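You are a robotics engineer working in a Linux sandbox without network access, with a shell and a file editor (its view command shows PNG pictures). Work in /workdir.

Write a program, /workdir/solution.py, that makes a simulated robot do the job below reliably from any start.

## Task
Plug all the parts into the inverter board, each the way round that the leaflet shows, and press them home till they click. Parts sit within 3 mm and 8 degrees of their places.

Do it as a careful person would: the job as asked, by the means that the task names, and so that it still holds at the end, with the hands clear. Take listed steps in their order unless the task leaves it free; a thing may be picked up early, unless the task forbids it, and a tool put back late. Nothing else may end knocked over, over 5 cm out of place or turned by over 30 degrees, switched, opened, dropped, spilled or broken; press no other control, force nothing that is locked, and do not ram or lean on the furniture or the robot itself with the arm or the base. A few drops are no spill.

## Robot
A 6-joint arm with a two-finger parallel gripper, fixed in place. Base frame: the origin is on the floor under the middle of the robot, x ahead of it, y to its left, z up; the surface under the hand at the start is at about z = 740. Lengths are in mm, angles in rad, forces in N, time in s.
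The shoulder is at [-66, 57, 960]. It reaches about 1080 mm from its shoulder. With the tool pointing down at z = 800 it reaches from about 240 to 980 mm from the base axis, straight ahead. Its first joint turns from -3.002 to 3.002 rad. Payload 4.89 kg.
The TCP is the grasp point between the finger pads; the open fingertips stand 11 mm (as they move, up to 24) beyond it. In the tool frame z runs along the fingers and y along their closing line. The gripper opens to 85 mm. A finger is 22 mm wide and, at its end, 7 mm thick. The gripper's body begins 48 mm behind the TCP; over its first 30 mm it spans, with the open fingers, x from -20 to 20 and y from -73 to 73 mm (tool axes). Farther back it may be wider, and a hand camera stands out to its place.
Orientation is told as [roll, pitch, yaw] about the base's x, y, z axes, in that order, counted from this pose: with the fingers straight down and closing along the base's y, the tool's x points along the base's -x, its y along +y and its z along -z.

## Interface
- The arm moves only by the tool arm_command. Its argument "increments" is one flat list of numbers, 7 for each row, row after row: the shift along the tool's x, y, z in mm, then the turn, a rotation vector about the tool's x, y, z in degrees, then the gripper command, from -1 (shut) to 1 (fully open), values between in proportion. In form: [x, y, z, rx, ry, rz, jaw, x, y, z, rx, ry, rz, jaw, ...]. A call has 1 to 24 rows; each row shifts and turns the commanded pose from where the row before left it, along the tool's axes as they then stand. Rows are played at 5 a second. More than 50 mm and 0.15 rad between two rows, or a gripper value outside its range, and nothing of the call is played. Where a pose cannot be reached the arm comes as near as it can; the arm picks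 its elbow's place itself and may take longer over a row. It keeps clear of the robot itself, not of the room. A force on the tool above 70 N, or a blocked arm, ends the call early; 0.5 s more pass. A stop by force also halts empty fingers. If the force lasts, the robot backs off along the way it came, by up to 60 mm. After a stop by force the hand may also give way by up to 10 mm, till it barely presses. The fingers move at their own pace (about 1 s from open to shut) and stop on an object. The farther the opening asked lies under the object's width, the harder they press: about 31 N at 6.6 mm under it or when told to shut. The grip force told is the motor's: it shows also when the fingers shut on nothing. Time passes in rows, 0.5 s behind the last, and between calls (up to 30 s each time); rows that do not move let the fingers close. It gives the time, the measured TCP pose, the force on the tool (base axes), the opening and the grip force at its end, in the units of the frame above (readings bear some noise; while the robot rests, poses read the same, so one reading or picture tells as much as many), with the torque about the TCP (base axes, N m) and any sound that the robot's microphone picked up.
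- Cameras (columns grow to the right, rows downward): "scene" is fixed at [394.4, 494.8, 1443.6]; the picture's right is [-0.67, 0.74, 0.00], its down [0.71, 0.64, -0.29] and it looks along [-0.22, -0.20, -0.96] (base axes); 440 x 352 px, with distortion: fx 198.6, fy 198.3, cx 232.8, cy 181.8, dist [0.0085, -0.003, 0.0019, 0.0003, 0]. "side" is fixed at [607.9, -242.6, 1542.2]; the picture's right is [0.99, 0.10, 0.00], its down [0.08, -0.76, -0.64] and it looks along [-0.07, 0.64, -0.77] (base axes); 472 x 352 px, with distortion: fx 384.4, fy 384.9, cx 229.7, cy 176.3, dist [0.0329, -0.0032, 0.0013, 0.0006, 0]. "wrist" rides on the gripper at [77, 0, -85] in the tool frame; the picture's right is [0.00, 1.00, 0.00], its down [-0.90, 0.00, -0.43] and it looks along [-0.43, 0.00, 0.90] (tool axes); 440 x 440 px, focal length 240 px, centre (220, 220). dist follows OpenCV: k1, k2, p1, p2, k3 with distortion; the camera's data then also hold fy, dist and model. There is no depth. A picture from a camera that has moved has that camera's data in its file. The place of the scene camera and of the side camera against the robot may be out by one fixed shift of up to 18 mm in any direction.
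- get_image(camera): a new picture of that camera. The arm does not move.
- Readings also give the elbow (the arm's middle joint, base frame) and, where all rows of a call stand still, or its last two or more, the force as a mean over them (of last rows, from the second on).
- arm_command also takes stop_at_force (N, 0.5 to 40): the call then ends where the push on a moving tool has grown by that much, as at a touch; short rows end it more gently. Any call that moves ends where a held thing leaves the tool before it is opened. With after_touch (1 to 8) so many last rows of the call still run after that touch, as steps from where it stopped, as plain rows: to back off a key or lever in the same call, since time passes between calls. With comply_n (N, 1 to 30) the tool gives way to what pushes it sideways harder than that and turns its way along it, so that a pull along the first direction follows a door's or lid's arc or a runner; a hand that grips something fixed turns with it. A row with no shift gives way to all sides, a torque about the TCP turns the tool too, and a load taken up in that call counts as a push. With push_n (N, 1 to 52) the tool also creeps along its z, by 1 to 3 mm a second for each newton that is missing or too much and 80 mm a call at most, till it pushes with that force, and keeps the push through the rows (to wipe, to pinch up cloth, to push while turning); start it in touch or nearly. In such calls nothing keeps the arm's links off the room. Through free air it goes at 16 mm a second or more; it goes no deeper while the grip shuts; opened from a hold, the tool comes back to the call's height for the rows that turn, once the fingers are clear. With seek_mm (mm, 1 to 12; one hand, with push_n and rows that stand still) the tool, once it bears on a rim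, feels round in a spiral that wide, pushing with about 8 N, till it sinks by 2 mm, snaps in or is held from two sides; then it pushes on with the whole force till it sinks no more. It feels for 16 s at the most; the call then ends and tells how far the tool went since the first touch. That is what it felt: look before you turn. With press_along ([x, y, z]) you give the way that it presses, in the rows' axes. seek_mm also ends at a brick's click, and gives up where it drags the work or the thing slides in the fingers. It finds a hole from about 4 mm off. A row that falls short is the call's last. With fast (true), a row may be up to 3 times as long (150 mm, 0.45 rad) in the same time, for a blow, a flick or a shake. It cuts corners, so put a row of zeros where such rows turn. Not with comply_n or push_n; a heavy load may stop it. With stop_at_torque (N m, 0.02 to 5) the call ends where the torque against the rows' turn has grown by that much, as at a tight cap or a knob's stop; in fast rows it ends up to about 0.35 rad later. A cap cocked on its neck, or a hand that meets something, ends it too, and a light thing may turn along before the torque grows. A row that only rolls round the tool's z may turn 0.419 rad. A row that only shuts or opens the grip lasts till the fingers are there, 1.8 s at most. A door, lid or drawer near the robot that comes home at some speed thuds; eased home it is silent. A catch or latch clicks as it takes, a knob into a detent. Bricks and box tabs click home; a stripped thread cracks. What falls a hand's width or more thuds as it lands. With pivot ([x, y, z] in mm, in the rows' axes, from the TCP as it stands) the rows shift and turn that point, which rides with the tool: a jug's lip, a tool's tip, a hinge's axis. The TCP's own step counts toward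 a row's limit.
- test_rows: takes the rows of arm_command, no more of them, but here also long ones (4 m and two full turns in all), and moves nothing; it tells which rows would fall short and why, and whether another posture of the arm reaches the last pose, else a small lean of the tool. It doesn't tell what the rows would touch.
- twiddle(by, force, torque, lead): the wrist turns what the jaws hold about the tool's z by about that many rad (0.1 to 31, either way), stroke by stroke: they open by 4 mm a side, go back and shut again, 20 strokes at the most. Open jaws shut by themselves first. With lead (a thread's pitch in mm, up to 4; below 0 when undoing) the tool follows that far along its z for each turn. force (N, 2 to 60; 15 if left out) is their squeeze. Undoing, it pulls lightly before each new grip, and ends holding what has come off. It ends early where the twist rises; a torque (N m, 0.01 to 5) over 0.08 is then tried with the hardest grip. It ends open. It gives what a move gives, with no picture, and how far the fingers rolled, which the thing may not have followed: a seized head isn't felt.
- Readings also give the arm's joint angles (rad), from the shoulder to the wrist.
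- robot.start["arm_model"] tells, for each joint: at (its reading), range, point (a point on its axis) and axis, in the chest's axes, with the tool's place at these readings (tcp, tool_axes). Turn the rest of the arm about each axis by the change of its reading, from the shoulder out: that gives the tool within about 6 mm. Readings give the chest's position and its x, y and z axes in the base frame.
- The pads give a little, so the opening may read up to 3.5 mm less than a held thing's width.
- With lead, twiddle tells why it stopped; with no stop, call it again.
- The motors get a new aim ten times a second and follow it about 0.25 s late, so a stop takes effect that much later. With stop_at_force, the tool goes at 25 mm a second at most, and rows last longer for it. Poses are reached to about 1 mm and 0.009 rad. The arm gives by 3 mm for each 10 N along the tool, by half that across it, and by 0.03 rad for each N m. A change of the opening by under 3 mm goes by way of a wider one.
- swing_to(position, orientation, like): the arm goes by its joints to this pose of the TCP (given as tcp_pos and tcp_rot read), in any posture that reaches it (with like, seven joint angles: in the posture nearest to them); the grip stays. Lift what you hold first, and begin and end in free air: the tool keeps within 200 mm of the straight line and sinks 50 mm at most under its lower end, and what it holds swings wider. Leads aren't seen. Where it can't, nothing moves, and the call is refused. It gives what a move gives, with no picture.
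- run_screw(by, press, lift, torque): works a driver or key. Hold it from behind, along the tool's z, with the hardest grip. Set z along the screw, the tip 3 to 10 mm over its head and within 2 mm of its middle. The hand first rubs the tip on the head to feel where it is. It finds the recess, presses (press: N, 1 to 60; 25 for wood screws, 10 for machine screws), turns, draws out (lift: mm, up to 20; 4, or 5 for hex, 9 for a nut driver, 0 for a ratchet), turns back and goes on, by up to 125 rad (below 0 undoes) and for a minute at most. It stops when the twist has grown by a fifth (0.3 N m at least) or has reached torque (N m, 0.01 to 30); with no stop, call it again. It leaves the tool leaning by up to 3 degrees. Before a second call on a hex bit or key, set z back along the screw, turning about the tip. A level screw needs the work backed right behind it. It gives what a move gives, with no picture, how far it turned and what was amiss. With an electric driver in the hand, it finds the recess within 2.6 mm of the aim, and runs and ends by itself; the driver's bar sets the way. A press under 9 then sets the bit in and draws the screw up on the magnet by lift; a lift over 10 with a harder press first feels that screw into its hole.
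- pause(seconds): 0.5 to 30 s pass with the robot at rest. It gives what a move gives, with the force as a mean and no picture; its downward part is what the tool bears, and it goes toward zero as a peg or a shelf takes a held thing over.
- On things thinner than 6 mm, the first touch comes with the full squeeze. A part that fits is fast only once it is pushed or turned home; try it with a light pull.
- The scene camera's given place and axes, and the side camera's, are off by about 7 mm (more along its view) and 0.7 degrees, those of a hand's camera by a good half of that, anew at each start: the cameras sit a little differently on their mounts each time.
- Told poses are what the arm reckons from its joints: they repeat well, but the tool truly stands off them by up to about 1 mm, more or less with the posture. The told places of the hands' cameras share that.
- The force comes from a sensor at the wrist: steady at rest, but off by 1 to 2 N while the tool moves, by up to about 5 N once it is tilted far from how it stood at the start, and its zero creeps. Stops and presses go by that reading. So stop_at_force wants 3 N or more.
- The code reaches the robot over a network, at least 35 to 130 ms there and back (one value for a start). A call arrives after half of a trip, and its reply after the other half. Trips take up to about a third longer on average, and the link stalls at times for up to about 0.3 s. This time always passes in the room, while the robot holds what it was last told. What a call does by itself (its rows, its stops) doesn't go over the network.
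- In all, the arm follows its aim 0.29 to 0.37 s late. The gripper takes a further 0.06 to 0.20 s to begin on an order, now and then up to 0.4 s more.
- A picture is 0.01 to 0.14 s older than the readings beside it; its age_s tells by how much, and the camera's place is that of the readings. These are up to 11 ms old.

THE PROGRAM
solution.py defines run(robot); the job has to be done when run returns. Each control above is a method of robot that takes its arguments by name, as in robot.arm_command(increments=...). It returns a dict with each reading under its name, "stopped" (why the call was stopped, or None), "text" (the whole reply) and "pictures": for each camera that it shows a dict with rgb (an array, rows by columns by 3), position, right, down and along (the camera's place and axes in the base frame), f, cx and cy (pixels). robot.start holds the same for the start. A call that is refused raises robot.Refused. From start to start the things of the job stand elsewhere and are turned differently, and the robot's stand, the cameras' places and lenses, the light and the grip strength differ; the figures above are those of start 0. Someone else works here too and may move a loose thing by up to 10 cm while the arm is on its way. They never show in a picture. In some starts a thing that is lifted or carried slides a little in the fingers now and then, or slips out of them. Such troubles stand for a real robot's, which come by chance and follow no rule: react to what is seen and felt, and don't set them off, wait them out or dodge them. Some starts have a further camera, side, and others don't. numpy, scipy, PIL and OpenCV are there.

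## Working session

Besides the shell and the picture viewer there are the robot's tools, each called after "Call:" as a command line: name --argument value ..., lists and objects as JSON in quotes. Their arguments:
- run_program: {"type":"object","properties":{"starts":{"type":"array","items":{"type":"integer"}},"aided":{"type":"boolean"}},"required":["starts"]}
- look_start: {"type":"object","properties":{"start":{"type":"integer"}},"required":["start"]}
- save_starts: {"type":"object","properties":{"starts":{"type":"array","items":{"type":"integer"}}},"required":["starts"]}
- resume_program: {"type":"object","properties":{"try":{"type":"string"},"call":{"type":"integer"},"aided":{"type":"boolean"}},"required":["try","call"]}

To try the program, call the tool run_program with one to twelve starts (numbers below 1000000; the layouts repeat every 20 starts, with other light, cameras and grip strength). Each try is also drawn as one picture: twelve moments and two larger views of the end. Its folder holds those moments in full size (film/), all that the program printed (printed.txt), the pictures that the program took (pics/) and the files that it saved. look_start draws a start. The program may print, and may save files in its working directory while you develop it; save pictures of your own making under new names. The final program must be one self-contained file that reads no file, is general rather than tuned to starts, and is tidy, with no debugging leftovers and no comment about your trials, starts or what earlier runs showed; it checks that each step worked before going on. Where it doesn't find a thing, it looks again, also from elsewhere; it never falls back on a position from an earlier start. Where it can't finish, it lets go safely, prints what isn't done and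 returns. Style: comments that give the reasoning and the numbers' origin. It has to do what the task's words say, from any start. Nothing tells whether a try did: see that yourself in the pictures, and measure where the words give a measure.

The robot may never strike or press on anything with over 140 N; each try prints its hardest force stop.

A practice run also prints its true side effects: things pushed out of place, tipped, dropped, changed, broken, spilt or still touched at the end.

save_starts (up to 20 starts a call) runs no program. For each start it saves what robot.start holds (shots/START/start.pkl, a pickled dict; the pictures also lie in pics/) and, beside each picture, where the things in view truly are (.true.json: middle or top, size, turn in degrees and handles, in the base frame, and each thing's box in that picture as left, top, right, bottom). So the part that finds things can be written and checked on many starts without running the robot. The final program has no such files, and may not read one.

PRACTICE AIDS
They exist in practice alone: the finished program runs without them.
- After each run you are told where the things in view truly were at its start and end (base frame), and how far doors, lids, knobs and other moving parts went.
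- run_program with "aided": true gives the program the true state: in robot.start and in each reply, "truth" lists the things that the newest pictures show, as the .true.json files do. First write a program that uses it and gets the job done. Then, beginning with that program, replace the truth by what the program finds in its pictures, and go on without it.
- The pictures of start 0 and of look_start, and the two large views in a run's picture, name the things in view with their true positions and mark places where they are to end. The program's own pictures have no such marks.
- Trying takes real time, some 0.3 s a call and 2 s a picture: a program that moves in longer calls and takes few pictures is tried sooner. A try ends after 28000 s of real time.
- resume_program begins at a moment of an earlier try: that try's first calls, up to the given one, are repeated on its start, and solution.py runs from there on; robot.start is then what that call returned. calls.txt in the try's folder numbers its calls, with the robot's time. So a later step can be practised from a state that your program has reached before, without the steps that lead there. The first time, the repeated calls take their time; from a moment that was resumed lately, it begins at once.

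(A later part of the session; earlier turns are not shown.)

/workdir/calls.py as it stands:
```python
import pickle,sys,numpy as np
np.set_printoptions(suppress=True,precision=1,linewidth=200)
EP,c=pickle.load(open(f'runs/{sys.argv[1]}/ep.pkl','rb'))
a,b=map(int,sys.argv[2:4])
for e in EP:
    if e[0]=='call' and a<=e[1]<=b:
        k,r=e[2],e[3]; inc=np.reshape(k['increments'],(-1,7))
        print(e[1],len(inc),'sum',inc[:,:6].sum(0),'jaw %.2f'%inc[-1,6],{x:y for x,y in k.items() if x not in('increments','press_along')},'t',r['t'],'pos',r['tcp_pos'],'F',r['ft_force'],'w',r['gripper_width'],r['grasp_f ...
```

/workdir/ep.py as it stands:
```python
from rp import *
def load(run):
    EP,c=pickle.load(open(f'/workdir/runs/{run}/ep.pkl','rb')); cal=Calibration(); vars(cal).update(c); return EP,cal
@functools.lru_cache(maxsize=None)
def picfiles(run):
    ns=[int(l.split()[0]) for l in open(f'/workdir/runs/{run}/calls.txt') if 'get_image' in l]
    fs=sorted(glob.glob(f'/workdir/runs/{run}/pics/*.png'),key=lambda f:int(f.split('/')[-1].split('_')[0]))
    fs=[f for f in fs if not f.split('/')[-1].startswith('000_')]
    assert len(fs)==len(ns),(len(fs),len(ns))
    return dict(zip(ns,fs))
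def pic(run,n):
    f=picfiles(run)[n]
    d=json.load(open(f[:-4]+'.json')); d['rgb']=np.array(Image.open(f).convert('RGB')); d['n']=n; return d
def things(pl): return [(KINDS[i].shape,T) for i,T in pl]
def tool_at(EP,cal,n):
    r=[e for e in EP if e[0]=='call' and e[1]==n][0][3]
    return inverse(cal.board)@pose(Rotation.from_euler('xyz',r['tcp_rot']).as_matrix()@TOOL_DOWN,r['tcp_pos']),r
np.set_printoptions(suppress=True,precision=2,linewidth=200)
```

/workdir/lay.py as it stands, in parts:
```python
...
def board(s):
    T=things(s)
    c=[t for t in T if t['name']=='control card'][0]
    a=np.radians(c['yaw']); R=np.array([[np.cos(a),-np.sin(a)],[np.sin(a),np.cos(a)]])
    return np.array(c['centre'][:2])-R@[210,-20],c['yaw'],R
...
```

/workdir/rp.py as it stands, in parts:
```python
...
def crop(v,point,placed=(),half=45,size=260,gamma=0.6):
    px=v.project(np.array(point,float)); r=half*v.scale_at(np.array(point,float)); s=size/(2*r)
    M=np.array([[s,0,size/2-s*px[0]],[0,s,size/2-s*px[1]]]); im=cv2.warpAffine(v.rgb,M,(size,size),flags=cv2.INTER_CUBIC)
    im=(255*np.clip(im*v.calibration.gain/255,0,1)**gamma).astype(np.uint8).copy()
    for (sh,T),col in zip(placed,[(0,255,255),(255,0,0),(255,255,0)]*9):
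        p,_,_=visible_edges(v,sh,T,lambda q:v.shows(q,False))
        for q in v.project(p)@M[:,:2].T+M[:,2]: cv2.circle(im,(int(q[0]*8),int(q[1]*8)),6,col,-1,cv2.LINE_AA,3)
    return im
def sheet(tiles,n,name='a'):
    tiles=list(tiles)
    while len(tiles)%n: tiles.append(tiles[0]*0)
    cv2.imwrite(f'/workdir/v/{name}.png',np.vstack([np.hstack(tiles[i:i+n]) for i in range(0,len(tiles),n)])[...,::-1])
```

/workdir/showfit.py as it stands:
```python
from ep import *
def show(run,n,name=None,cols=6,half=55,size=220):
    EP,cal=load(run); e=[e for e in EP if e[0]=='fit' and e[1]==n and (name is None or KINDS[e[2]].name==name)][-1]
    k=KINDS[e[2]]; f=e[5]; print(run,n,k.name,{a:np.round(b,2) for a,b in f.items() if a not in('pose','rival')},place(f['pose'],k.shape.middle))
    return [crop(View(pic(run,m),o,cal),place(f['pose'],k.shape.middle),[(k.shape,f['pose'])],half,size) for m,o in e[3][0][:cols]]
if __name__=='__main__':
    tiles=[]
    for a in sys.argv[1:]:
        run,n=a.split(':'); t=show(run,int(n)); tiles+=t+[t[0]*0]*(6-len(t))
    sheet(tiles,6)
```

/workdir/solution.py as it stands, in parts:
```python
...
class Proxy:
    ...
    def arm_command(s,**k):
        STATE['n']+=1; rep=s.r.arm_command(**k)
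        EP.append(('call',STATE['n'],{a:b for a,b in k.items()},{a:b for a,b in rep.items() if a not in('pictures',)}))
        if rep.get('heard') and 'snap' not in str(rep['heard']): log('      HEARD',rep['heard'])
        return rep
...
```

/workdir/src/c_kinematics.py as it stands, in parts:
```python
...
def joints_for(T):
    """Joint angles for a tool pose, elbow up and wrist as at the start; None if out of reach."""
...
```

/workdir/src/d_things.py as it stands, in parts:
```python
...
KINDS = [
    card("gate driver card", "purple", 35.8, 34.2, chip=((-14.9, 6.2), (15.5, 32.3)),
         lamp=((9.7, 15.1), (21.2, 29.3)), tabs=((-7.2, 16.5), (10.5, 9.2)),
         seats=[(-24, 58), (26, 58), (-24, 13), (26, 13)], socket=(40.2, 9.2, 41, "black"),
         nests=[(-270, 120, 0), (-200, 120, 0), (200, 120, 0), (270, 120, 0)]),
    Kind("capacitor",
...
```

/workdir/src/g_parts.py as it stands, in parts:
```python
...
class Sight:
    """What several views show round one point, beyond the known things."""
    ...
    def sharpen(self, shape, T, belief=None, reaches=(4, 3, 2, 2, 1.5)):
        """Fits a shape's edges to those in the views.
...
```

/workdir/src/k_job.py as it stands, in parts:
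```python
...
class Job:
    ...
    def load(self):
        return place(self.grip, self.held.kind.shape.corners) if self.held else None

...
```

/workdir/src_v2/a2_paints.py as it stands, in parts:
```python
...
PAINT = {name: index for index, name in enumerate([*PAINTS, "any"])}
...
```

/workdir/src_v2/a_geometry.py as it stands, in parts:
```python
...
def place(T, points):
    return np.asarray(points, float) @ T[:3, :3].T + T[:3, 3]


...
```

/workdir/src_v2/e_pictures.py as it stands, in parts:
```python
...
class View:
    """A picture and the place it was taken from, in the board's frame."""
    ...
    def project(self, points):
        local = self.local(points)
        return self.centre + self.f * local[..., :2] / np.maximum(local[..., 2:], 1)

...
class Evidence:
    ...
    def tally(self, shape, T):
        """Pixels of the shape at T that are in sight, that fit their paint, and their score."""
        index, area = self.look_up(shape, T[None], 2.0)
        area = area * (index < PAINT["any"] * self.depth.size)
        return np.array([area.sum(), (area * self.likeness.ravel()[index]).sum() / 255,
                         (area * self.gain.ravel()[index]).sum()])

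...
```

View /workdir/v/a.png

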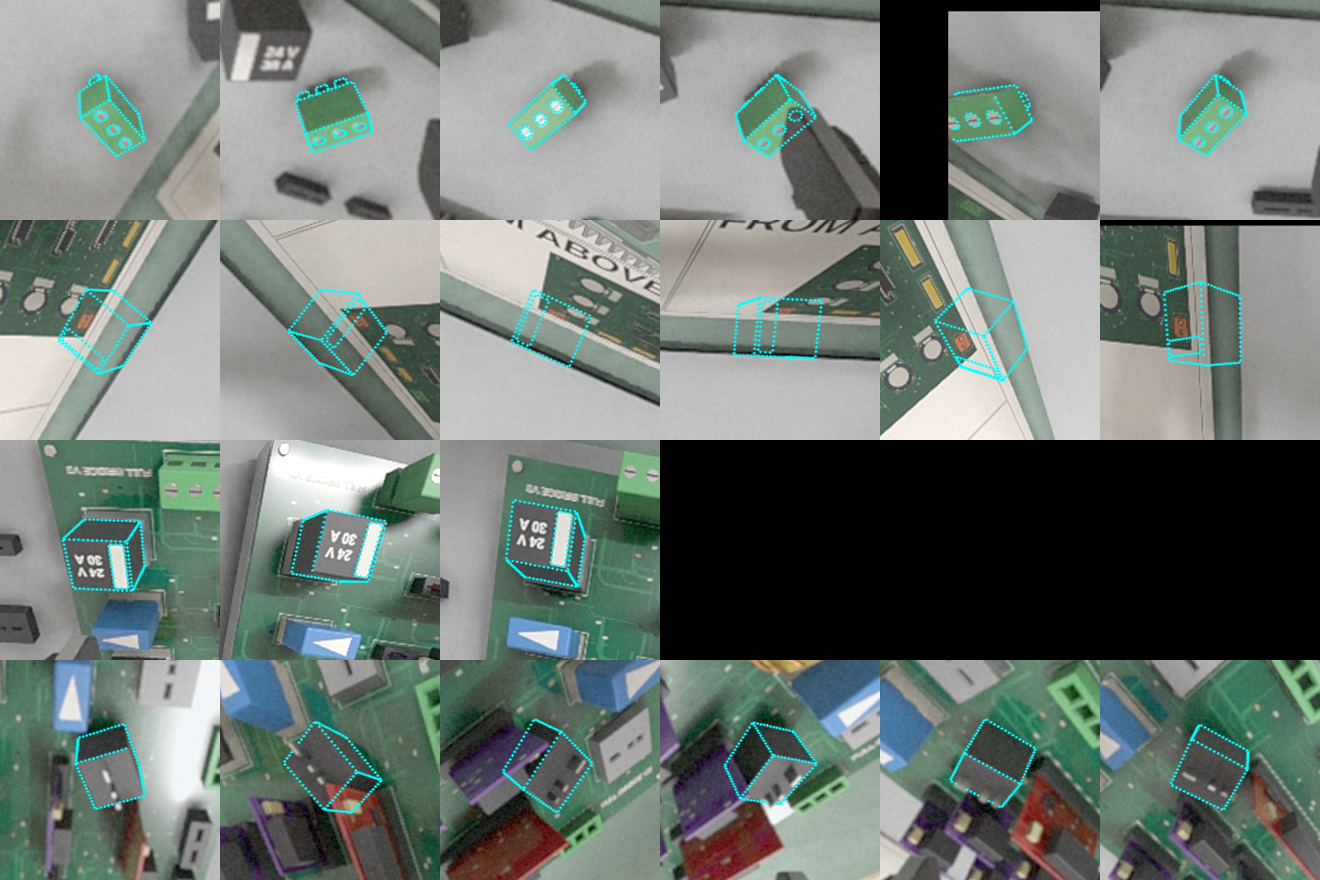

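```bash
cd /workdir; cat src/a2_paints.py; sed -n 1,259p src/e_pictures.py
```

```text
# ======================================================================================
# Paints
# ======================================================================================

# Hue and its leeway (degrees), range of saturation and range of brightness of each paint, as
# measured in pictures that are balanced so that the grey mat reads 150, 150, 150.
PAINTS = {
    "mat": (0, 180, (0, 0.04), (70, 225)),
    "table": (141, 10, (0.1, 0.18), (75, 230)),
    "pcb": (141, 9, (0.15, 0.7), (45, 170)),
    "black": (0, 180, (0, 0.1), (0, 90)),
    "grey": (0, 180, (0, 0.08), (25, 190)),
    "white": (0, 180, (0, 0.13), (90, 500)),
    "metal": (0, 180, (0, 0.2), (65, 500)),
    "navy": (-137, 20, (0.13, 0.6), (22, 170)),
    "blue": (-144, 5, (0.38, 0.72), (55, 270)),
    "yellow": (50, 7, (0.42, 0.85), (90, 330)),
    "gold": (49, 9, (0.35, 0.85), (50, 260)),
    "copper": (38, 9, (0.45, 0.85), (45, 200)),
    "orange": (22, 4, (0.43, 0.8), (65, 320)),
    "green": (123, 5, (0.29, 0.62), (40, 220)),
    "purple": (-92, 13, (0.18, 0.75), (28, 140)),
    "red": (0, 6, (0.32, 0.95), (30, 150)),
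}
# "any" is for print, holes and other patches that are of no one colour.
PAINT = {name: index for index, name in enumerate([*PAINTS, "any"])}


def likeness_to_paints(rgb):
    """For each paint, how well each pixel fits it, from 0 to 1. Grain is about 2.5 levels."""
    red, green, blue = cv2.split(rgb)
    value = np.maximum(np.maximum(red, green), blue)
    chroma, hue = cv2.cartToPolar(red - (green + blue) / 2, 0.866 * (green - blue), angleInDegrees=True)
    maps = np.zeros((len(PAINT), *value.shape), np.float32)
    for index, (middle, leeway, saturation, brightness) in enumerate(PAINTS.values()):
        off_hue = np.maximum(np.abs((hue - middle + 180) % 360 - 180) - leeway, 0) * (np.pi / 180)
        off_chroma = chroma - np.clip(chroma, saturation[0] * value, saturation[1] * value)
        off_value = value - np.clip(value, *brightness)
        maps[index] = np.exp(-0.5 * ((off_hue * chroma / (2 + 0.05 * chroma)) ** 2 +
                                     (off_chroma / (1.5 + 0.025 * value)) ** 2 +
                                     (off_value / (3 + 0.1 * value)) ** 2))
    return maps

# ======================================================================================
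# Pictures of the wrist camera
# ======================================================================================


class Calibration:
    """The board's pose in the base's frame, and how the wrist camera differs from what is told."""

    def __init__(self):
        self.board, self.mount_error, self.gain = pose(), pose(), np.ones(3, np.float32)


class View:
    """A picture and the place it was taken from, in the board's frame."""

    def __init__(self, picture, opening, calibration):
        axes = np.array([picture["right"], picture["down"], picture["along"]]).T
        self.told = pose(Rotation.from_matrix(axes).as_matrix(), picture["position"])
        self.picture, self.rgb, self.f = picture, picture["rgb"], picture["f"]
        self.centre = np.array([picture["cx"], picture["cy"]]) - 0.5  # pixels count from their middles
        self.size = np.array(self.rgb.shape[1::-1])
        self.opening, self.calibration = opening, calibration
        self.settle()

    def settle(self):
        """Takes up the calibration as it now stands."""
        told = inverse(self.calibration.board) @ self.told
        camera = told @ self.calibration.mount_error
        self.tool, self.eye, self.axes = told @ inverse(MOUNT), camera[:3, 3], camera[:3, :3].T
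        vars(self).pop("bench", None)
        self.hand = np.zeros(self.rgb.shape[:2], np.uint8)
        hand = hand_balls(round(self.opening))
        local = self.local(place(self.tool, hand[:, :3]))
        for (x, y, depth), radius in zip(local, hand[:, 3]):
            if depth > radius + 12:
                middle = np.round(self.centre + self.f * np.array([x, y]) / depth).astype(int)
                cv2.circle(self.hand, middle.tolist(), int(self.f * (radius + 2.5) / depth), 1, -1)

    def local(self, points):
        return (points - self.eye) @ self.axes.T

    def project(self, points):
        local = self.local(points)
        return self.centre + self.f * local[..., :2] / np.maximum(local[..., 2:], 1)

    def pixel_rate(self, points):
        """How the pixels of points move as the points do."""
        local = self.local(points)
        slant = (local[:, :2] / local[:, 2:])[:, :, None]
        return self.f / local[:, 2, None, None] * (self.axes[None, :2] - slant * self.axes[2])

    def shows(self, points, past_hand=True):
        """Which points lie in the picture (and, with past_hand, clear of the hand)."""
        pixels = np.round(self.project(points)).astype(int)
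        inside = (self.local(points)[:, 2] > 30) & ((pixels > 4) & (pixels < self.size - 5)).all(1)
        if past_hand:
            inside[inside] = self.hand[pixels[inside, 1], pixels[inside, 0]] == 0
        return inside

    def scale_at(self, point):
        """Pixels per mm."""
        return self.f / max(self.local(point)[2], 30)

    def tones(self):
        return to_tones(self.rgb)

    def plain_tones(self):
        """Without thin bright lines, such as the print round the sockets."""
        return to_tones(cv2.morphologyEx(self.rgb, cv2.MORPH_OPEN, np.ones((3, 3), np.uint8)))

    def likeness(self):
        balanced = self.rgb.astype(np.float32) * self.calibration.gain
        return (likeness_to_paints(cv2.GaussianBlur(balanced, (0, 0), 0.6)) * 255).astype(np.uint8)

    def draw(self, placed, low, nearness, paints):
        """Draws placed shapes into maps of the nearest solid's 1 / depth and of its paints.

        The maps cover a window of the picture whose corner is the pixel low.
        """
        for shape, T in placed:
            R, origin = self.axes @ T[:3, :3], self.local(T[:3, 3])
            for solid, own_paints in zip(shape.solids, shape.solid_paints):
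                corners, first, last = solid.corners @ R.T + origin, np.zeros(2, int), nearness.shape[::-1]
                if corners[:, 2].min() > 1:
                    pixels = self.centre - low + self.f * corners[:, :2] / corners[:, 2:]
                    first, last = np.clip([pixels.min(0), pixels.max(0) + 1], 0, last).astype(int)
                normals = solid.normals @ R.T
                offsets = solid.offsets + normals @ origin
                if corners[:, 2].max() < 1 or (first >= last).any() or offsets.min() > 0:
                    continue
                # On each face's plane 1 / depth is linear in the pixel. A ray is inside the solid
                # behind all the faces that look at the eye, and before all the others.
                x, y = (np.float32(np.arange(first[k], last[k]) + low[k] - self.centre[k]) / self.f
                        for k in (0, 1))
                a, b, c = np.float32(normals.T / (offsets + 1e-9))[:, :, None, None]
                planes = (a * x + c) + b * y[:, None]
                enter, window = planes[offsets < 0].min(0), np.s_[first[1]:last[1], first[0]:last[0]]
                hit = enter > np.maximum(planes[offsets >= 0].max(0), nearness[window])
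                nearness[window][hit], paints[window][hit] = enter[hit], own_paints

    def bench(self):
        """The maps of the bare bench. What lies on the ground is never hidden by it."""
        nearness, paints = np.zeros(self.hand.shape, np.float32), np.zeros(self.hand.shape, np.int32)
        self.draw(GROUND_SHAPES, np.zeros(2, int), nearness, paints)
        nearness[:] = 0
        self.draw(FIXTURES, np.zeros(2, int), nearness, paints)
        return nearness, paints


def to_tones(rgb):
    return cv2.GaussianBlur(rgb.astype(np.float32), (0, 0), 0.6)


def steps_in(profiles, apart_by):
    """The steps in colour along profiles, and their size against the grain, which grows with the light."""
    step = np.linalg.norm(profiles[:, apart_by:] - profiles[:, :-apart_by], axis=2)
    light = (profiles[:, apart_by:] + profiles[:, :-apart_by]).mean(2) / 2
    return step, step / (0.6 * np.sqrt(light + 8))


def sample(image, pixels, border=cv2.BORDER_REPLICATE):
    """Bilinear look-up of an image at an array (rows, columns, 2) of pixel positions."""
    return cv2.remap(image, pixels.astype(np.float32), None, cv2.INTER_LINEAR, borderMode=border)


class Evidence:
    """What a view says for and against each paint, where the known things don't account for it.

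    It covers a window round a point, or the whole picture. It says nothing of what a known thing
    or the hand would hide, nor where a thing of any colour shows, such as the leaflet with its
    pictures of parts. With held, the hand is behind the point instead.
    """

    def __init__(self, view, things, point=None, radius=60, held=False):
        self.view = view
        low, high, scale = np.zeros(2, int), view.size, view.f / view.eye[2]
        if point is not None:
            scale = view.scale_at(point)
            low = np.clip(view.project(point) - 1.4 * radius * scale, 0, view.size - 3).astype(int)
            high = np.clip(view.project(point) + 1.4 * radius * scale, low + 3, view.size).astype(int)
        window = np.s_[low[1]:high[1], low[0]:high[0]]
        self.low, self.size = low, high - low
        nearness, paints = (bench[window].copy() for bench in view.bench)
        view.draw(things, low, nearness, paints)
        blind = (paints == 1 << PAINT["any"]) | (view.hand[window] > 0)
        paints[view.hand[window] > 0] |= 1 << PAINT["black"] | 1 << PAINT["grey"]
        # The known things may be out by a millimetre or so, and their edges are blurred.
        blur = np.ones((2 * round(0.8 + scale) + 1,) * 2, np.uint8)
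        self.likeness = view.likeness[:, window[0], window[1]]
        explained = np.full(paints.shape, 40, np.uint8)  # what fits nothing counts a little against all
        for index in range(len(PAINTS)):
            expected = cv2.dilate((paints >> index & 1).astype(np.uint8), blur)
            explained = np.maximum(explained, self.likeness[index] * expected)
        # How deep into the scene each pixel sees.
        self.depth = 1 / np.maximum(cv2.dilate(nearness, blur), 1e-4) + 2
        self.depth[blind & (not held)] = self.depth[[0, -1]] = self.depth[:, [0, -1]] = 0
        self.open = self.depth > 0
        self.gain = (self.likeness.astype(np.float32) - explained) * (self.open / np.float32(255))
        self.gain[PAINT["any"]] = 0

    def look_up(self, shape, poses, spacing):
        """For each pose and point of the shape's skin: index into the maps, and area seen (px)."""
        skin, seen = shape.skin(spacing)
        view = self.view
        axes = (view.axes @ poses[:, :3, :3]).astype(np.float32)
        origins = view.local(poses[:, :3, 3]).astype(np.float32)
        local = axes @ skin[:, :3].T + origins[:, :, None]
        scale = np.float32(view.f) / np.maximum(local[:, 2], 20)
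        offset = view.centre - self.low + 0.5
        column = np.clip(local[:, 0] * scale + np.float32(offset[0]), 0, self.size[0] - 1).astype(int)
        row = np.clip(local[:, 1] * scale + np.float32(offset[1]), 0, self.size[1] - 1).astype(int)
        pixel = row * self.size[0] + column
        toward = unit(-np.einsum("nji,nj->ni", axes, origins) - shape.middle).astype(np.float32)
        area = np.maximum(toward @ skin[:, 3:6].T, 0) * seen[(toward @ DIRECTIONS.T).argmax(1)]
        area *= skin[:, 6] * scale * scale * (np.maximum(local[:, 2], 20) < self.depth.ravel()[pixel])
        return skin[:, 7].astype(int) * self.depth.size + pixel, area

    def score(self, shape, poses, spacing):
        """For each pose: the pixels that speak for it, less those that speak against it."""
        index, area = self.look_up(shape, poses, spacing)
        return (self.gain.ravel()[index] * area).sum(1)

    def tally(self, shape, T):
        """Pixels of the shape at T that are in sight, that fit their paint, and their score."""
        index, area = self.look_up(shape, T[None], 2.0)
        area = area * (index < PAINT["any"] * self.depth.size)
        return np.array([area.sum(), (area * self.likeness.ravel()[index]).sum() / 255,
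                         (area * self.gain.ravel()[index]).sum()])

    def marks_met(self, kind, T):
        """Pixels of a part's marks that stand out from the face they are on, less those that don't."""
        skin, _ = kind.shape.skin(1.2)
        index, area = (a[0] for a in self.look_up(kind.shape, T[None], 1.2))
        row, column = np.divmod(index % self.depth.size, self.size[0])
        colours = np.log(self.view.tones[row + self.low[1], column + self.low[0]] + 12)
        toward = unit(place(inverse(T), self.view.eye) - kind.shape.middle)
        total = 0.0
        for normal in (*np.eye(3), *-np.eye(3)):
            face = (area > 0) & (skin[:, 3:6] @ normal > 0.7)
            plain, marked = face & (skin[:, 7] == PAINT[kind.paint]), face & kind.marked
            if normal @ toward > 0.2 and plain.sum() > 20:
                # The faintest mark, a blurred wire hole, is 0.8 off in these logarithms; grain 0.1.
                contrast = np.linalg.norm(colours[marked] - np.median(colours[plain], axis=0), axis=1)
                total += area[marked] @ np.clip((contrast - 0.4) / 0.25, -1, 1)
        return total

    def shows(self, points):
        column, row = np.clip(np.round(self.view.project(points)) - self.low, 0, self.size - 1).astype(int).T
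        return self.view.shows(points, past_hand=False) & (self.view.local(points)[:, 2] < self.depth[row, column])


def visible_edges(view, shape, T, shows):
    """The edge points of a shape at T that a view shows: places, directions, lengths stood for."""
    e = shape.edges
    eye = place(inverse(T), view.eye)
    ray = unit(eye - e[:, :3])
    front1, front2 = (e[:, 6:9] * ray).sum(1), (e[:, 9:12] * ray).sum(1)
    outline = (front1 > 0) != (front2 > 0)
    # A crease beside a face seen almost edge-on merges with that face's other edge.
    crease = (np.minimum(front1, front2) > 0.15) & (e[:, 13] == 0)
    e, ray, outline = (a[outline | crease] for a in (e, ray, outline))
    # A rounded edge is seen where the line of sight grazes it; a rounded crease at its middle.
    both = e[:, 6:9] + e[:, 9:12]
    graze = unit(np.cross(e[:, 3:6], ray))
    graze *= np.sign((graze * both).sum(1))[:, None]
    bulge = np.where(outline[:, None], graze, unit(both))
    inward = both / (1 + (e[:, 6:9] * e[:, 9:12]).sum(1))[:, None]
    points = place(T, e[:, :3] + e[:, 12:13] * (bulge - inward))
    seen = shows(points) & ~shape.hides(e[:, :3] + 0.25 * bulge + 0.3 * ray, eye)
    return points[seen], e[seen, 3:6] @ T[:3, :3].T, e[seen, 14]


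def find_edges(view, tones, points, directions, reach):
    """Looks across each predicted edge, up to reach pixels, for the step in colour.

    Returns how a shift of each point moves its edge in the picture (px per mm), how far off
    the step lies (px), and how clear it is (0 to 1).
    """
    pixels, rate = view.project(points), view.pixel_rate(points)
    along = unit(np.einsum("nij,nj->ni", rate, directions))
    across = along[:, ::-1] * [1, -1]
    offsets = np.arange(-reach - 1, reach + 1.01, 0.5)
    line = pixels[:, None] + offsets[:, None] * across[:, None]
    profile = sum(sample(tones, line + s * along[:, None]) for s in (-1.2, 0, 1.2)) / 3
    step, size = steps_in(profile, 2)
    size, offsets = size[:, 1:-1], offsets[2:-2]
    peak = (step[:, 1:-1] >= step[:, :-2]) & (step[:, 1:-1] > step[:, 2:])
    clear = size ** 2 / (size ** 2 + 1)
    merit = peak * clear * size ** 0.25 * np.exp(-0.5 * (offsets / (0.75 * reach)) ** 2)
    best, rows = merit.argmax(1), np.arange(len(points))
    left, top, right = (step[rows, best + k] for k in range(3))
    fraction = 0.5 * (left - right) / np.minimum(left - 2 * top + right, -1e-6)
    off = offsets[best] + 0.5 * np.clip(fraction, -0.5, 0.5)
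    return np.einsum("ni,nij->nj", across, rate), off, (peak * clear)[rows, best]
```

```bash
cd /workdir; export OMP_NUM_THREADS=1; cat > t.py <<'E'
from showfit import *
t=show('015_start2',458,'relay')
EP,cal=load('015_start2'); e=[e for e in EP if e[0]=='fit' and e[1]==458 and KINDS[e[2]].name=='relay'][-1]
good=[e for e in EP if e[0]=='fit' and e[1]==450 and KINDS[e[2]].name=='relay'][-1][5]['pose']
k=KD['relay']; rng=np.random.default_rng(0)
V=[View(pic('015_start2',m),o,cal) for m,o in e[3][0]]
s=Sight(V,things(e[3][1]),e[3][2],rng)
for T in (good,e[5]['pose']): print([np.round(ev.tally(k.shape,T)) for ev in s.evidence], s.sharpen(k.shape,T)[1:])
for v,ev in zip(V,s.evidence):
    g=np.zeros((440,440,3),np.uint8); a=ev.gain[PAINT['black']]; w=np.s_[ev.low[1]:ev.low[1]+ev.size[1],ev.low[0]:ev.low[0]+ev.size[0]]
    g[w]=np.dstack([np.clip(-a,0,1)*255,np.clip(a,0,1)*255,(~ev.open)*120]); old=v.rgb; v.rgb=g
    t.append(crop(v,place(e[5]['pose'],k.shape.middle),[(k.shape,good)],55,220,1)); v.rgb=old
    p=v.project(np.array([[90,235,0.],[80,258,-8],[76,211,28]])).astype(int).clip(0,439); print((v.rgb[p[:,1],p[:,0]]*cal.gain).round().tolist())
sheet(t,6)
E
python3 t.py
```

```text
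015_start2 458 relay {'doubt': np.float64(0.24), 'edges_met': np.float64(0.25), 'lead': np.float64(256.92), 'seen': np.float64(11182.96), 'fitting': np.float64(0.89), 'gain': np.float64(0.47), 'strength': np.float64(1.62)} [ 81.   218.38  -5.16]
[array([1560., 1237.,  484.], dtype=float32), array([1545., 1358.,  823.], dtype=float32), array([2270., 2182., 1073.], dtype=float32), array([1906., 1712.,  751.], dtype=float32), array([1945., 1832.,  962.], dtype=float32), array([2316., 2134.,  927.], dtype=float32)] (np.float64(0.2641853749002232), np.float64(0.2510421496957455))
[array([1545., 1089.,  373.], dtype=float32), array([1437., 1244.,  707.], dtype=float32), array([2269., 2135., 1096.], dtype=float32), array([1915., 1732.,  957.], dtype=float32), array([1703., 1672., 1067.], dtype=float32), array([2314., 2124., 1075.], dtype=float32)] (np.float64(0.2416933801931271), np.float64(0.24768094708327354))
[[75.0, 72.0, 69.0], [106.0, 109.0, 99.0], [45.0, 43.0, 41.0]]
[[37.0, 36.0, 35.0], [26.0, 34.0, 26.0], [44.0, 40.0, 41.0]]
[[35.0, 39.0, 35.0], [153.0, 152.0, 141.0], [80.0, 77.0, 79.0]]
[[14.0, 15.0, 12.0], [34.0, 39.0, 23.0], [85.0, 81.0, 81.0]]
[[72.0, 79.0, 74.0], [48.0, 46.0, 40.0], [54.0, 55.0, 51.0]]
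[[22.0, 24.0, 19.0], [90.0, 79.0, 51.0], [193.0, 190.0, 186.0]]
```

View /workdir/v/a.png

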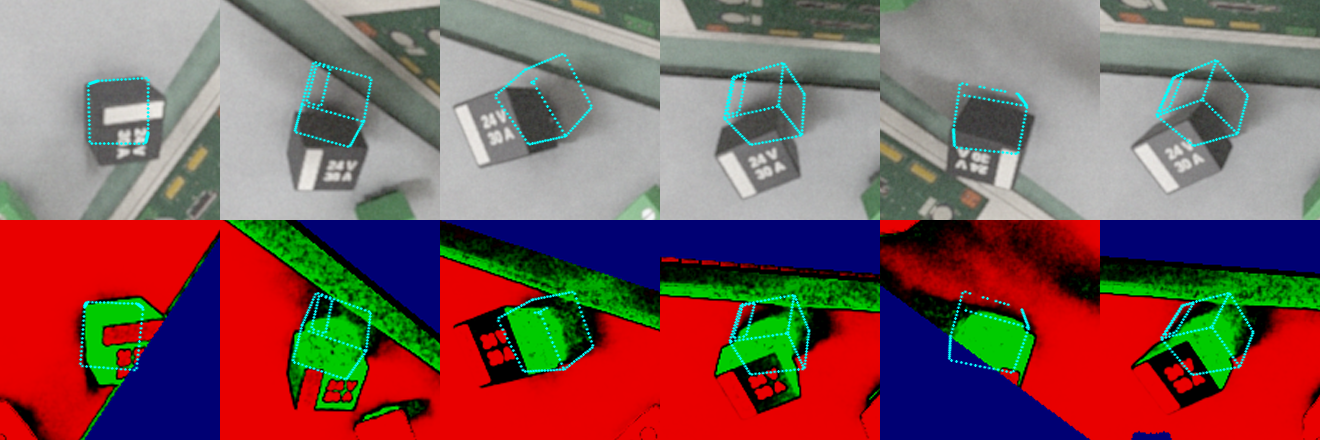

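```bash
cd /workdir; s=7; n=$(grep -n "fell short" runs/015_start$s/log.txt | head -1 | cut -d: -f1); sed -n "$((n-12)),$((n+26))p" runs/015_start$s/log.txt | cut -c1-150;  grep -n "fell short" runs/015_start17/log.txt
```

```text
  before touch [-0.14 -0.93 9.2 0.23 -0.15 0.01]
  touch True False [-0.15 -0.17 4.6 0.33 -0.10 0.07] [-0.50 0.40 -2.20]
  seek stopped in row 1: it sank and bears again, or is held from two sides; the commanded pose i True [0.01 -1.52 0.85 -3.2 -1.35 1.19] [0.90 0.80 1.
capacitor 479
  fit 1 [-196 -208 5.8] [0.19 0.98 0.01] dbt,lead,str [0.91 137 2.52]
  fit 2 [-196 -209 7.1] [0.18 0.98 0.01] dbt,lead,str [0.25 835 2.59]
  fit 3 [-196 -209 7.1] [0.18 0.98 0.00] dbt,lead,str [0.24 1086 2.47]
      #257 truth-inspected [-0.87 0.63 0.01] tilt 90/90
  plan seat [-94.0 11.0 38.0] 10.3 30.0 [4.0 6.0] lean [38.0 60.0]
  last look [-0.36 -0.06 0.05 -0.10 -0.13 -0.04] [0.91 0.90 0.66]
  at part False [0.63 -0.10 0.17]
  width 29.6 30.0 [3.2 0.60 0.20]
capacitor: the arm fell short of its goal; looking again.
While clearing up: there is nowhere to put the capacitor.
While clearing up: there is nowhere to put the capacitor.
While clearing up: there is nowhere to put the capacitor.
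capacitor 568
capacitor: the arm fell short of its goal; looking again.
While clearing up: there is nowhere to put the capacitor.
While clearing up: there is nowhere to put the capacitor.
While clearing up: there is nowhere to put the capacitor.
capacitor 621
capacitor: the arm fell short of its goal; looking again.
While clearing up: there is nowhere to put the capacitor.
While clearing up: there is nowhere to put the capacitor.
While clearing up: there is nowhere to put the capacitor.
capacitor 673
capacitor: the arm fell short of its goal; looking again.
While clearing up: there is nowhere to put the capacitor.
While clearing up: there is nowhere to put the capacitor.
While clearing up: there is nowhere to put the capacitor.
capacitor 726
capacitor: the arm fell short of its goal; looking again.
While clearing up: there is nowhere to put the capacitor.
While clearing up: there is nowhere to put the capacitor.
While clearing up: there is nowhere to put the capacitor.
capacitor 780
capacitor: the arm fell short of its goal; looking again.
While clearing up: there is nowhere to put the capacitor.
218:capacitor: the arm fell short of its goal; looking again.
610:orange terminal block: the arm fell short of its goal; looking again.
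611:While clearing up: the arm fell short of its goal.
```

```bash
cd /workdir; grep -v "  fit\|held \|truth-exp\|last look\|at part F\|width\|lined\|touch \|seek\|pushed\|final" runs/015_start17/log.txt | sed -n 17,150p | cut -c1-120
```

```text
  found relay [448 -81.8 9.3] [-0.01 0.02 1.00] [2.48 0.92 0.70 0.86]
gate driver card 52
      #34 truth-inspected [-1.97 1.40 0.66] tilt 3/3
  plan seat [-24.0 58.0 41.0] 4.2 11.0 [6.0 6.0] lean [15.0 15.0]
gate driver card 115
      #61 truth-inspected [-1.23 0.91 0.31] tilt 3/3
  plan seat [26.0 58.0 41.0] 4.2 11.0 [6.0 6.0] lean [15.0 15.0]
gate driver card 145
  gone fuse [-128 114 4.1]
  found gate driver card [-175 70.8 4.8] [0.01 1.00 0.04] [1.91 0.64 0.43 0.84]
  found fuse [-140 101 5.1] [-0.00 1.00 0.04] [1.88 0.69 0.45 0.74]
      #85 truth-inspected [-1.44 0.06 -0.03] tilt 90/90
  plan floor [-339 178 10.2] 17.4 35.8 [6.0 6.0] lean [0.00 0.00]
  laid [0.23 0.47 -0.50]
gate driver card 195
      #108 truth-inspected [-1.21 -0.45 0.27] tilt 90/91
  plan seat [-24.0 13.0 41.0] 8.9 35.8 [6.0 6.0] lean [46.0 45.0]
gate driver card 241
      #137 truth-inspected [-1.45 1.35 0.60] tilt 3/3
  plan seat [26.0 13.0 41.0] 4.2 11.0 [6.0 6.0] lean [16.0 15.0]
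DROP [199 121 43.9]
gate driver card: dropped on purpose; looking again.
gate driver card 285
  found gate driver card [221 85.0 4.5] [-0.01 1.00 -0.03] [2.25 0.78 0.62 0.84]
      #166 truth-inspected [-1.64 0.99 -0.16] tilt 90/91
  plan seat [26.0 58.0 41.0] 13.3 35.8 [4.0 4.0] lean [46.0 45.0]
gate driver card 353
      #194 truth-inspected [-1.61 0.71 0.36] tilt 3/2
  plan seat [26.0 13.0 41.0] 4.3 11.0 [6.0 6.0] lean [2.00 0.00]
capacitor 398
      #221 truth-inspected [-0.65 0.14 0.50] tilt 90/90
  plan floor [-350 202 14.9] 13.2 30.0 [6.0 6.0] lean [19.0 15.0]
  laid [-0.09 -0.42 0.61]
capacitor 451
      #244 truth-inspected [-1.36 0.19 0.23] tilt 90/90
  plan seat [-94.0 -36.0 38.0] 5.8 30.0 [6.0 6.0] lean [30.0 60.0]
NOPUSH
  not in [2.20 1.62 1.55 1.09 -1.96 -0.99]
NOPUSH
  not in [0.28 0.06 -0.41 0.26 0.11 -0.10]
capacitor 508
      #279 truth-inspected [-2.26 0.57 0.34] tilt 26/25
  plan seat [-94.0 -36.0 38.0] 4.3 30.0 [6.0 6.0] lean [5.0 30.0]
capacitor 551
      #306 truth-inspected [-1.58 -0.00 0.90] tilt 0/1
  plan seat [-94.0 58.0 38.0] 4.3 30.0 [6.0 6.0] lean [14.0 15.0]
capacitor 611
      #333 truth-inspected [-1.47 0.69 0.80] tilt 0/1
  plan seat [-94.0 11.0 38.0] 4.3 30.0 [6.0 6.0] lean [15.0 15.0]
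DROP [-83.7 16.5 106]
capacitor: dropped on purpose; looking again.
capacitor 650
capacitor: the arm fell short of its goal; looking again.
capacitor 658
  found capacitor [-60.0 11.8 55.3] [-0.98 -0.19 0.02] [2.45 0.89 0.70 0.86]
      #373 truth-inspected [-1.31 0.39 0.40] tilt 90/89
  plan floor [-333 185 14.9] 27.0 46.1 [2.50 6.0] lean [13.0 15.0]
      HEARD thud
capacitor 744
  found capacitor [-341 171 15.1] [-0.76 -0.65 -0.01] [2.55 0.93 0.71 0.92]
      #412 truth-inspected [-1.73 -0.11 0.36] tilt 90/90
  plan seat [-94.0 11.0 38.0] 7.6 30.0 [6.0 6.0] lean [61.0 30.0]
current sensor 831
      #443 truth-inspected [-1.38 1.06 0.49] tilt 90/91
  plan floor [190 -64.6 6.7] 14.5 29.8 [6.0 6.0] lean [1.00 0.00]
  laid [-0.50 -0.83 -0.44]
current sensor 880
      #468 truth-inspected [-1.69 1.24 0.52] tilt 90/91
  plan seat [95.0 8.0 39.0] 7.2 29.8 [6.0 6.0] lean [46.0 45.0]
DROP [123 -17.6 76.4]
current sensor: dropped on purpose; looking again.
current sensor 918
  found current sensor [166 -22.3 19.8] [0.01 -0.27 -0.96] [2.08 0.87 0.69 0.51]
      #495 truth-inspected [-1.12 1.22 -0.34] tilt 34/35
  plan seat [95.0 8.0 39.0] 6.7 29.8 [4.0 6.0] lean [6.0 30.0]
ring choke 978
      #523 truth-inspected [-1.79 0.20 0.02] tilt 93/94
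  plan seat [95.0 55.0 39.0] 6.8 38.0 [6.0 6.0] lean [49.0 45.0]
DROP [129 27.0 101]
ring choke: dropped on purpose; looking again.
ring choke 1021
  found ring choke [169 31.2 14.1] [-0.29 -0.95 -0.11] [2.11 0.82 0.55 0.74]
      #552 truth-inspected [-1.27 0.12 0.21] tilt 95/95
  plan floor [87.3 165 9.8] 22.1 38.0 [2.50 6.0] lean [24.0 15.0]
  laid [0.20 0.54 0.17]
ring choke 1082
      #576 truth-inspected [-1.56 1.02 -0.11] tilt 93/94
  plan seat [95.0 55.0 39.0] 10.7 38.0 [6.0 6.0] lean [49.0 45.0]
control card 1143
      #605 truth-inspected [-1.17 1.44 0.79] tilt 3/2
  plan seat [4.0 -28.0 41.0] 4.1 11.0 [6.0 6.0] lean [16.0 15.0]
DROP [86.3 -22.7 88.0]
control card: dropped on purpose; looking again.
control card 1185
  found control card [59.0 -10.6 47.6] [0.37 -0.93 0.02] [1.33 0.55 0.33 0.46]
      #632 truth-inspected [-0.88 -0.09 -0.40] tilt 90/90
  nudge [85.1 -40.8 70.1] [-14.1 14.1 0.00] [0.00 0.00 -1.00]
  nudged True [-6.6 7.6 -0.08]
control card 1220
  found control card [57.7 -4.5 43.8] [-0.57 0.82 -0.01] [1.71 0.61 0.41 0.69]
      #651 truth-inspected [-0.50 0.56 -0.18] tilt 90/90
  nudge [90.3 -31.0 71.2] [-19.1 11.0 0.00] [0.00 0.00 -1.00]
  nudged True [-4.8 2.30 1.12]
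control card 1258
  found control card [57.2 -4.3 44.2] [-0.55 0.83 0.03] [1.65 0.60 0.40 0.65]
      #672 truth-inspected [-0.75 0.40 -0.20] tilt 90/91
  nudge [93.5 -25.8 71.9] [-19.1 11.0 0.00] [0.00 0.00 -1.00]
  nudged True [-4.5 3.9 1.49]
control card 1302
  found control card [53.4 -7.7 52.3] [0.57 -0.82 0.01] [1.71 0.60 0.34 0.78]
      #693 truth-inspected [-0.65 0.07 -0.37] tilt 90/90
  nudge [64.2 -47.7 58.9] [-4.7 17.4 0.00] [0.00 0.00 -1.00]
  nudged True [-1.59 7.8 0.59]
control card 1350
  found control card [57.7 -1.51 38.4] [-0.16 -0.99 -0.05] [1.08 0.45 0.18 0.44]
      #713 truth-inspected [-0.85 -0.84 0.35] tilt 90/92
  nudge [72.6 -39.0 70.3] [-7.0 12.1 0.00] [0.00 0.00 -1.00]
  nudged True [-2.03 4.6 0.30]
control card 1398
  found control card [59.3 -2.42 40.1] [-0.51 0.85 -0.14] [1.57 0.61 0.40 0.56]
  denied
      #735 truth-inspected [-1.16 0.44 -0.22] tilt 90/88
  nudge [14.1 -15.3 68.5] [15.5 4.1 0.00] [0.00 0.00 -1.00]
  nudged False [13.5 4.6 0.75]
control card 1438
  found control card [59.1 -3.6 43.0] [-0.52 0.86 0.00] [1.68 0.59 0.38 0.71]
      #754 truth-inspected [-1.30 -0.31 -0.01] tilt 90/90
  nudge [105 -10.9 68.0] [-14.0 0.00 0.00] [0.00 0.00 -1.00]
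  nudged True [-7.6 0.20 2.81]
control card 1486
  found control card [55.9 -4.3 49.1] [0.47 -0.88 -0.11] [1.57 0.59 0.36 0.62]
      #774 truth-inspected [-0.50 0.16 -0.62] tilt 90/90
  nudge [24.5 -22.2 70.6] [10.4 6.0 0.00] [0.00 0.00 -1.00]
  nudged False [10.4 5.8 -0.36]
```

```bash
cd /workdir; python3 calls.py 015_start7 262 276 100 | cut -c1-200; export OMP_NUM_THREADS=1; cat > t.py <<'E'
from ep import *
for run,ns in (('015_start7',range(264,274)),):
    EP,cal=load(run)
    for n in ns:
        try: T,r=tool_at(EP,cal,n)
        except IndexError: continue
        print(n,T[:3,3],T[:3,2],joints_for(cal.board@T),r.get('joint_angles',r.get('joint angles')), r['text'][:0])
    print(r.keys()); print(tool_at(EP,cal,267)[1]['text'])
E
python3 t.py
```

```text
262 10 sum [22.5  0.2 37.9  0.   0.   0.1] jaw -0.11 {'stop_at_force': 5.0} t 503.2 pos [39.7, 340.6, 774.3] F [3.3, 0.5, 0.4] w 38.3 0.0  None
263 1 sum [ 0.  0. -0.  0. -0.  0.] jaw -0.48 {} t 505.5 pos [39.5, 340.5, 774.4] F [3.2, 0.6, 0.2] w 29.6 43.3  None
264 1 sum [ 0.  0. -0.  0. -0.  0.] jaw -1.00 {} t 506.4 pos [39.5, 340.5, 774.4] F [3.2, 0.4, 0.5] w 29.6 43.3  None
265 5 sum [ -7.2  -6.9 -12.5   0.   -0.    0. ] jaw -1.00 {} t 508.2 pos [39.4, 340.8, 790.1] F [2.5, 0.6, -0.4] w 29.6 43.9  None
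266 24 sum [-342.9 -188.4 -109.1  -17.8   76.7  -43.5] jaw -1.00 {} t 510.4 pos [38.4, 347.3, 923.2] F [2.9, 0.9, -0.2] w 29.6 43.6  None
267 2 sum [0. 0. 0. 0. 0. 0.] jaw -1.00 {} t 511.6 pos [38.4, 347.3, 922.9] F [3.0, 1.0, -0.1] w 29.6 44.1  None
268 8 sum [ 65.3  55.  101.9  -0.2  -0.1  -0.1] jaw -1.00 {} t 514.0 pos [39.8, 340.9, 790.5] F [3.2, 0.7, 0.0] w 29.6 43.7  None
269 3 sum [ 0.  0. -0.  0.  0.  0.] jaw -1.00 {} t 515.3 pos [39.9, 341.0, 790.7] F [3.0, 0.4, 0.0] w 29.6 43.1  None
270 24 sum [-387.4  -66.6  -98.9  -19.6   77.3  -41.4] jaw -1.00 {} t 517.7 pos [39.7, 348.3, 923.6] F [3.3, 0.5, -0.6] w 29.6 43.5  None
271 6 sum [-75.1  -0.   43.4  -0.    0.    0. ] jaw -1.00 {} t 519.6 pos [61.6, 431.9, 923.3] F [2.8, 0.0, 0.1] w 29.6 44.0  None
272 13 sum [146.4  63.2  70.2   0.1   0.3   0.1] jaw -1.00 {} t 521.4 pos [38.5, 379.3, 948.7] F [2.6, 1.0, -0.4] w 29.6 43.5  None
273 3 sum [ 0.  0. -0.  0.  0.  0.] jaw -1.00 {} t 522.7 pos [38.4, 379.4, 948.5] F [2.5, 1.0, -0.4] w 29.6 43.0  None
274 19 sum [-134.7    4.9   12.5  -16.1   -5.5   -7.5] jaw -1.00 {} t 525.2 pos [38.4, 379.4, 948.5] F [2.5, 0.9, -0.6] w 29.6 44.0  None
275 11 sum [105.1  61.1 107.5   0.7  -5.1   2.9] jaw -1.00 {} t 526.6 pos [31.0, 383.1, 942.2] F [2.3, 0.5, -0.8] w 29.6 43.9  None
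276 3 sum [ 0.  0. -0.  0.  0.  0.] jaw -1.00 {} t 528.0 pos [31.0, 383.1, 942.3] F [2.3, 0.5, -0.9] w 29.6 43.8  None
264 [-210.99 -228.73   27.9 ] [ 0.49  0.38 -0.78] [1.6  0.63 2.74 3.81 2.1  0.05] [1.595, 0.632, 0.0, 2.74, 3.81, 2.098, 0.052] 
265 [-211.08 -228.43   43.6 ] [ 0.49  0.38 -0.78] [1.6  0.54 2.75 3.72 2.1  0.05] [1.595, 0.538, 0.0, 2.747, 3.723, 2.098, 0.051] 
266 [-211.99 -221.9   176.7 ] [ 0.49  0.38 -0.78] [ 1.6  -0.17  2.65  2.91  2.1   0.06] [1.597, -0.175, 0.0, 2.649, 2.913, 2.098, 0.054] 
267 [-211.99 -221.9   176.4 ] [ 0.49  0.38 -0.78] [ 1.6  -0.17  2.65  2.91  2.1   0.06] [1.597, -0.173, 0.0, 2.651, 2.915, 2.098, 0.054] 
268 [-210.68 -228.33   44.  ] [ 0.49  0.38 -0.78] [1.59 0.54 2.75 3.73 2.09 0.04] [1.59, 0.539, 0.0, 2.751, 3.735, 2.091, 0.038] 
269 [-210.58 -228.23   44.2 ] [ 0.49  0.38 -0.78] [1.59 0.54 2.75 3.73 2.09 0.04] [1.59, 0.539, 0.0, 2.751, 3.733, 2.091, 0.038] 
270 [-210.69 -220.91  177.1 ] [ 0.49  0.38 -0.78] [ 1.59 -0.17  2.65  2.92  2.09  0.04] [1.588, -0.176, 0.0, 2.651, 2.922, 2.091, 0.037] 
271 [-188.7  -137.33  176.77] [ 0.49  0.38 -0.78] [ 1.52  0.04  2.48  3.    2.06 -0.03] [1.518, 0.035, 0.0, 2.484, 3.0, 2.059, -0.031] 
272 [-211.84 -189.9   202.2 ] [ 0.48  0.3  -0.82] [ 1.58 -0.18  2.49  2.66  2.08  0.03] [1.583, -0.18, 0.0, 2.492, 2.66, 2.077, 0.033] 
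273 [-211.94 -189.8   202.  ] [ 0.48  0.3  -0.82] [ 1.58 -0.18  2.49  2.66  2.08  0.03] [1.583, -0.178, 0.0, 2.491, 2.66, 2.077, 0.033] 
dict_keys(['stopped', 'text', 't', 'tcp_pos', 'tcp_rot', 'ft_force', 'mean force', 'torque', 'gripper_width', 'grasp_force', 'joint angles', 'elbow', "joints allow a turn about the tool's z of", 'chest position', 'chest axes', 'truth'])
t: 511.6
tcp_pos: [38.4, 347.3, 922.9]
tcp_rot: [-0.505, -0.464, 1.544]
ft_force: [3.0, 1.0, -0.1]
mean force: [2.91, 0.77, -0.22]
torque: [-0.07, 0.36, 0.07]
gripper_width: 29.6
grasp_force: 44.1
joint angles: [1.597, -0.173, 0.0, 2.651, 2.915, 2.098, 0.054]
elbow: [55.0, -73.0, 1379.0]
joints allow a turn about the tool's z of: [2.967, -2.967]
chest position: [-0.1, 0.1, 960.2]
chest axes: [[1.0, 0.0, 0.0], [0.0, 1.0, 0.0], [0.0, 0.0, 1.0]]
```

```bash
cd /workdir; cp solution.py /tmp/sol_stress.py; python3 - <<'E'
import pickle,numpy as np
EP,c=pickle.load(open('runs/015_start7/ep.pkl','rb'))
inc={e[1]:e[2]['increments'] for e in EP if e[0]=='call'}
print(np.reshape(inc[266],(-1,7)).round(1)[:12])
open('solution.py','w').write(f'''
def run(robot):
    r=robot.test_rows(increments={inc[266]!r}); print(r['text']); print([k for k in r])
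    r=robot.arm_command(increments={inc[266]!r}); print(r['text'])
    r=robot.test_rows(increments=[0,0,5,0,0,0,-1]); print(r['text'])
''')
E
```

```text
[[-15.2  -6.  -11.6  -0.    0.    0.   -1. ]
 [-14.   -7.2 -13.7  -0.    0.    0.   -1. ]
 [-12.3  -8.4 -15.6  -0.    0.    0.   -1. ]
 [-10.4  -9.5 -17.4   0.    0.   -0.   -1. ]
 [ -8.  -10.6 -19.    0.   -0.   -0.   -1. ]
 [ -5.4 -11.4 -20.3   0.   -0.   -0.   -1. ]
 [ -2.5 -12.2 -21.3   0.   -0.   -0.   -1. ]
 [  0.    0.    0.   -0.    0.   -0.   -1. ]
 [-20.1  -3.3  12.1   0.1   6.5  -3.9  -1. ]
 [-21.   -4.7   9.8  -0.2   6.5  -3.8  -1. ]
 [-21.7  -6.1   7.4  -0.5   6.5  -3.7  -1. ]
 [-21.9  -7.6   4.8  -0.8   6.5  -3.7  -1. ]]
```

Call:
resume_program --try "015_start7" --call 265

```text
start 7: the program ran to its end; ended at 511 s after 3 calls; force stops 0; side effects: inv can2 is still touched; picture: runs/016_start7/film.png
truly, at the start (base frame, mm): gate driver card middle [50.0, 685.0, 771.0], turned 0.0 degrees; gate driver card middle [-20.0, 685.0, 771.0], turned 0.0 degrees; gate driver card middle [450.0, 685.0, 771.0], turned 0.0 degrees; gate driver card middle [520.0, 685.0, 771.0], turned 0.0 degrees; round capacitor middle [66.0, 763.0, 771.0], turned 149.0 degrees; round capacitor middle [-54.0, 775.0, 771.0], turned 52.0 degrees; round capacitor middle [127.0, 428.0, 755.0], turned -2.0 degrees; ring choke middle [543.0, 518.0, 757.0], turned 156.0 degrees; current sensor middle [533.0, 774.0, 755.0], turned 135.0 degrees; control card middle [460.0, 550.0, 774.0], turned 0.0 degrees; black relay middle [372.0, 421.0, 754.0], turned -71.0 degrees; yellow fuse middle [-96.0, 460.0, 752.0], turned -91.0 degrees; yellow fuse middle [198.0, 746.0, 752.0], turned 130.0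 degrees; orange terminal block middle [177.0, 707.0, 763.0], turned 54.0 degrees; green terminal block middle [387.0, 678.0, 763.0], turned 176.0 degrees; inverter main board middle [250.0, 570.0, 770.0], turned 0.0 degrees
truly, at the end (base frame, mm): gate driver card middle [226.0, 578.0, 802.0], turned 0.0 degrees; gate driver card middle [276.0, 623.0, 802.0], turned 0.0 degrees; gate driver card middle [277.0, 578.0, 802.0], turned 0.0 degrees; gate driver card middle [226.0, 623.0, 802.0], turned 0.0 degrees; round capacitor middle [156.0, 534.0, 803.0], turned 0.0 degrees; round capacitor middle [-54.0, 775.0, 771.0], turned 52.0 degrees; round capacitor middle [54.0, 367.0, 903.0], turned -15.0 degrees; ring choke middle [544.0, 518.0, 757.0], turned 156.0 degrees; current sensor middle [533.0, 774.0, 755.0], turned 135.0 degrees; control card middle [460.0, 550.0, 774.0], turned 0.0 degrees; black relay middle [372.0, 421.0, 754.0], turned -71.0 degrees; yellow fuse middle [-96.0, 460.0, 752.0], turned -91.0 degrees; yellow fuse middle [198.0, 746.0, 752.0], turned 130.0 degrees; orange terminal block middle [177.0, 707.0, 763.0], turned 54.0 degrees; green terminal block middle [387.0, 678.0, 763.0], turned 176.0 degrees; inverter main board middle [250.0, 570.0, 770.0], turned 0.0 degrees
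would fall short: row 7 (row 7: the arm would meet the robot's body; short by 20.0 mm and 0.0 rad; another posture of the arm reaches the last pose)
['stopped', 'text', 'would fall short', 'pictures']
t: 510.5
tcp_pos: [38.4, 347.4, 922.7]
tcp_rot: [-0.504, -0.464, 1.545]
ft_force: [3.0, 0.8, -0.2]
torque: [-0.04, 0.35, 0.07]
gripper_width: 29.6
grasp_force: 43.5
joint angles: [1.597, -0.173, 0.0, 2.649, 2.915, 2.098, 0.054]
elbow: [55.0, -73.1, 1378.8]
out of reach, approached as far as the arm can: row 7 (row 7: the arm would meet the robot's body; short by 20.0 mm and 0.0 rad)
joints allow a turn about the tool's z of: [2.967, -2.967]
chest position: [-0.1, 0.1, 960.2]
chest axes: [[1.0, 0.0, 0.0], [0.0, 1.0, 0.0], [0.0, 0.0, 1.0]]
every row is in reach
```

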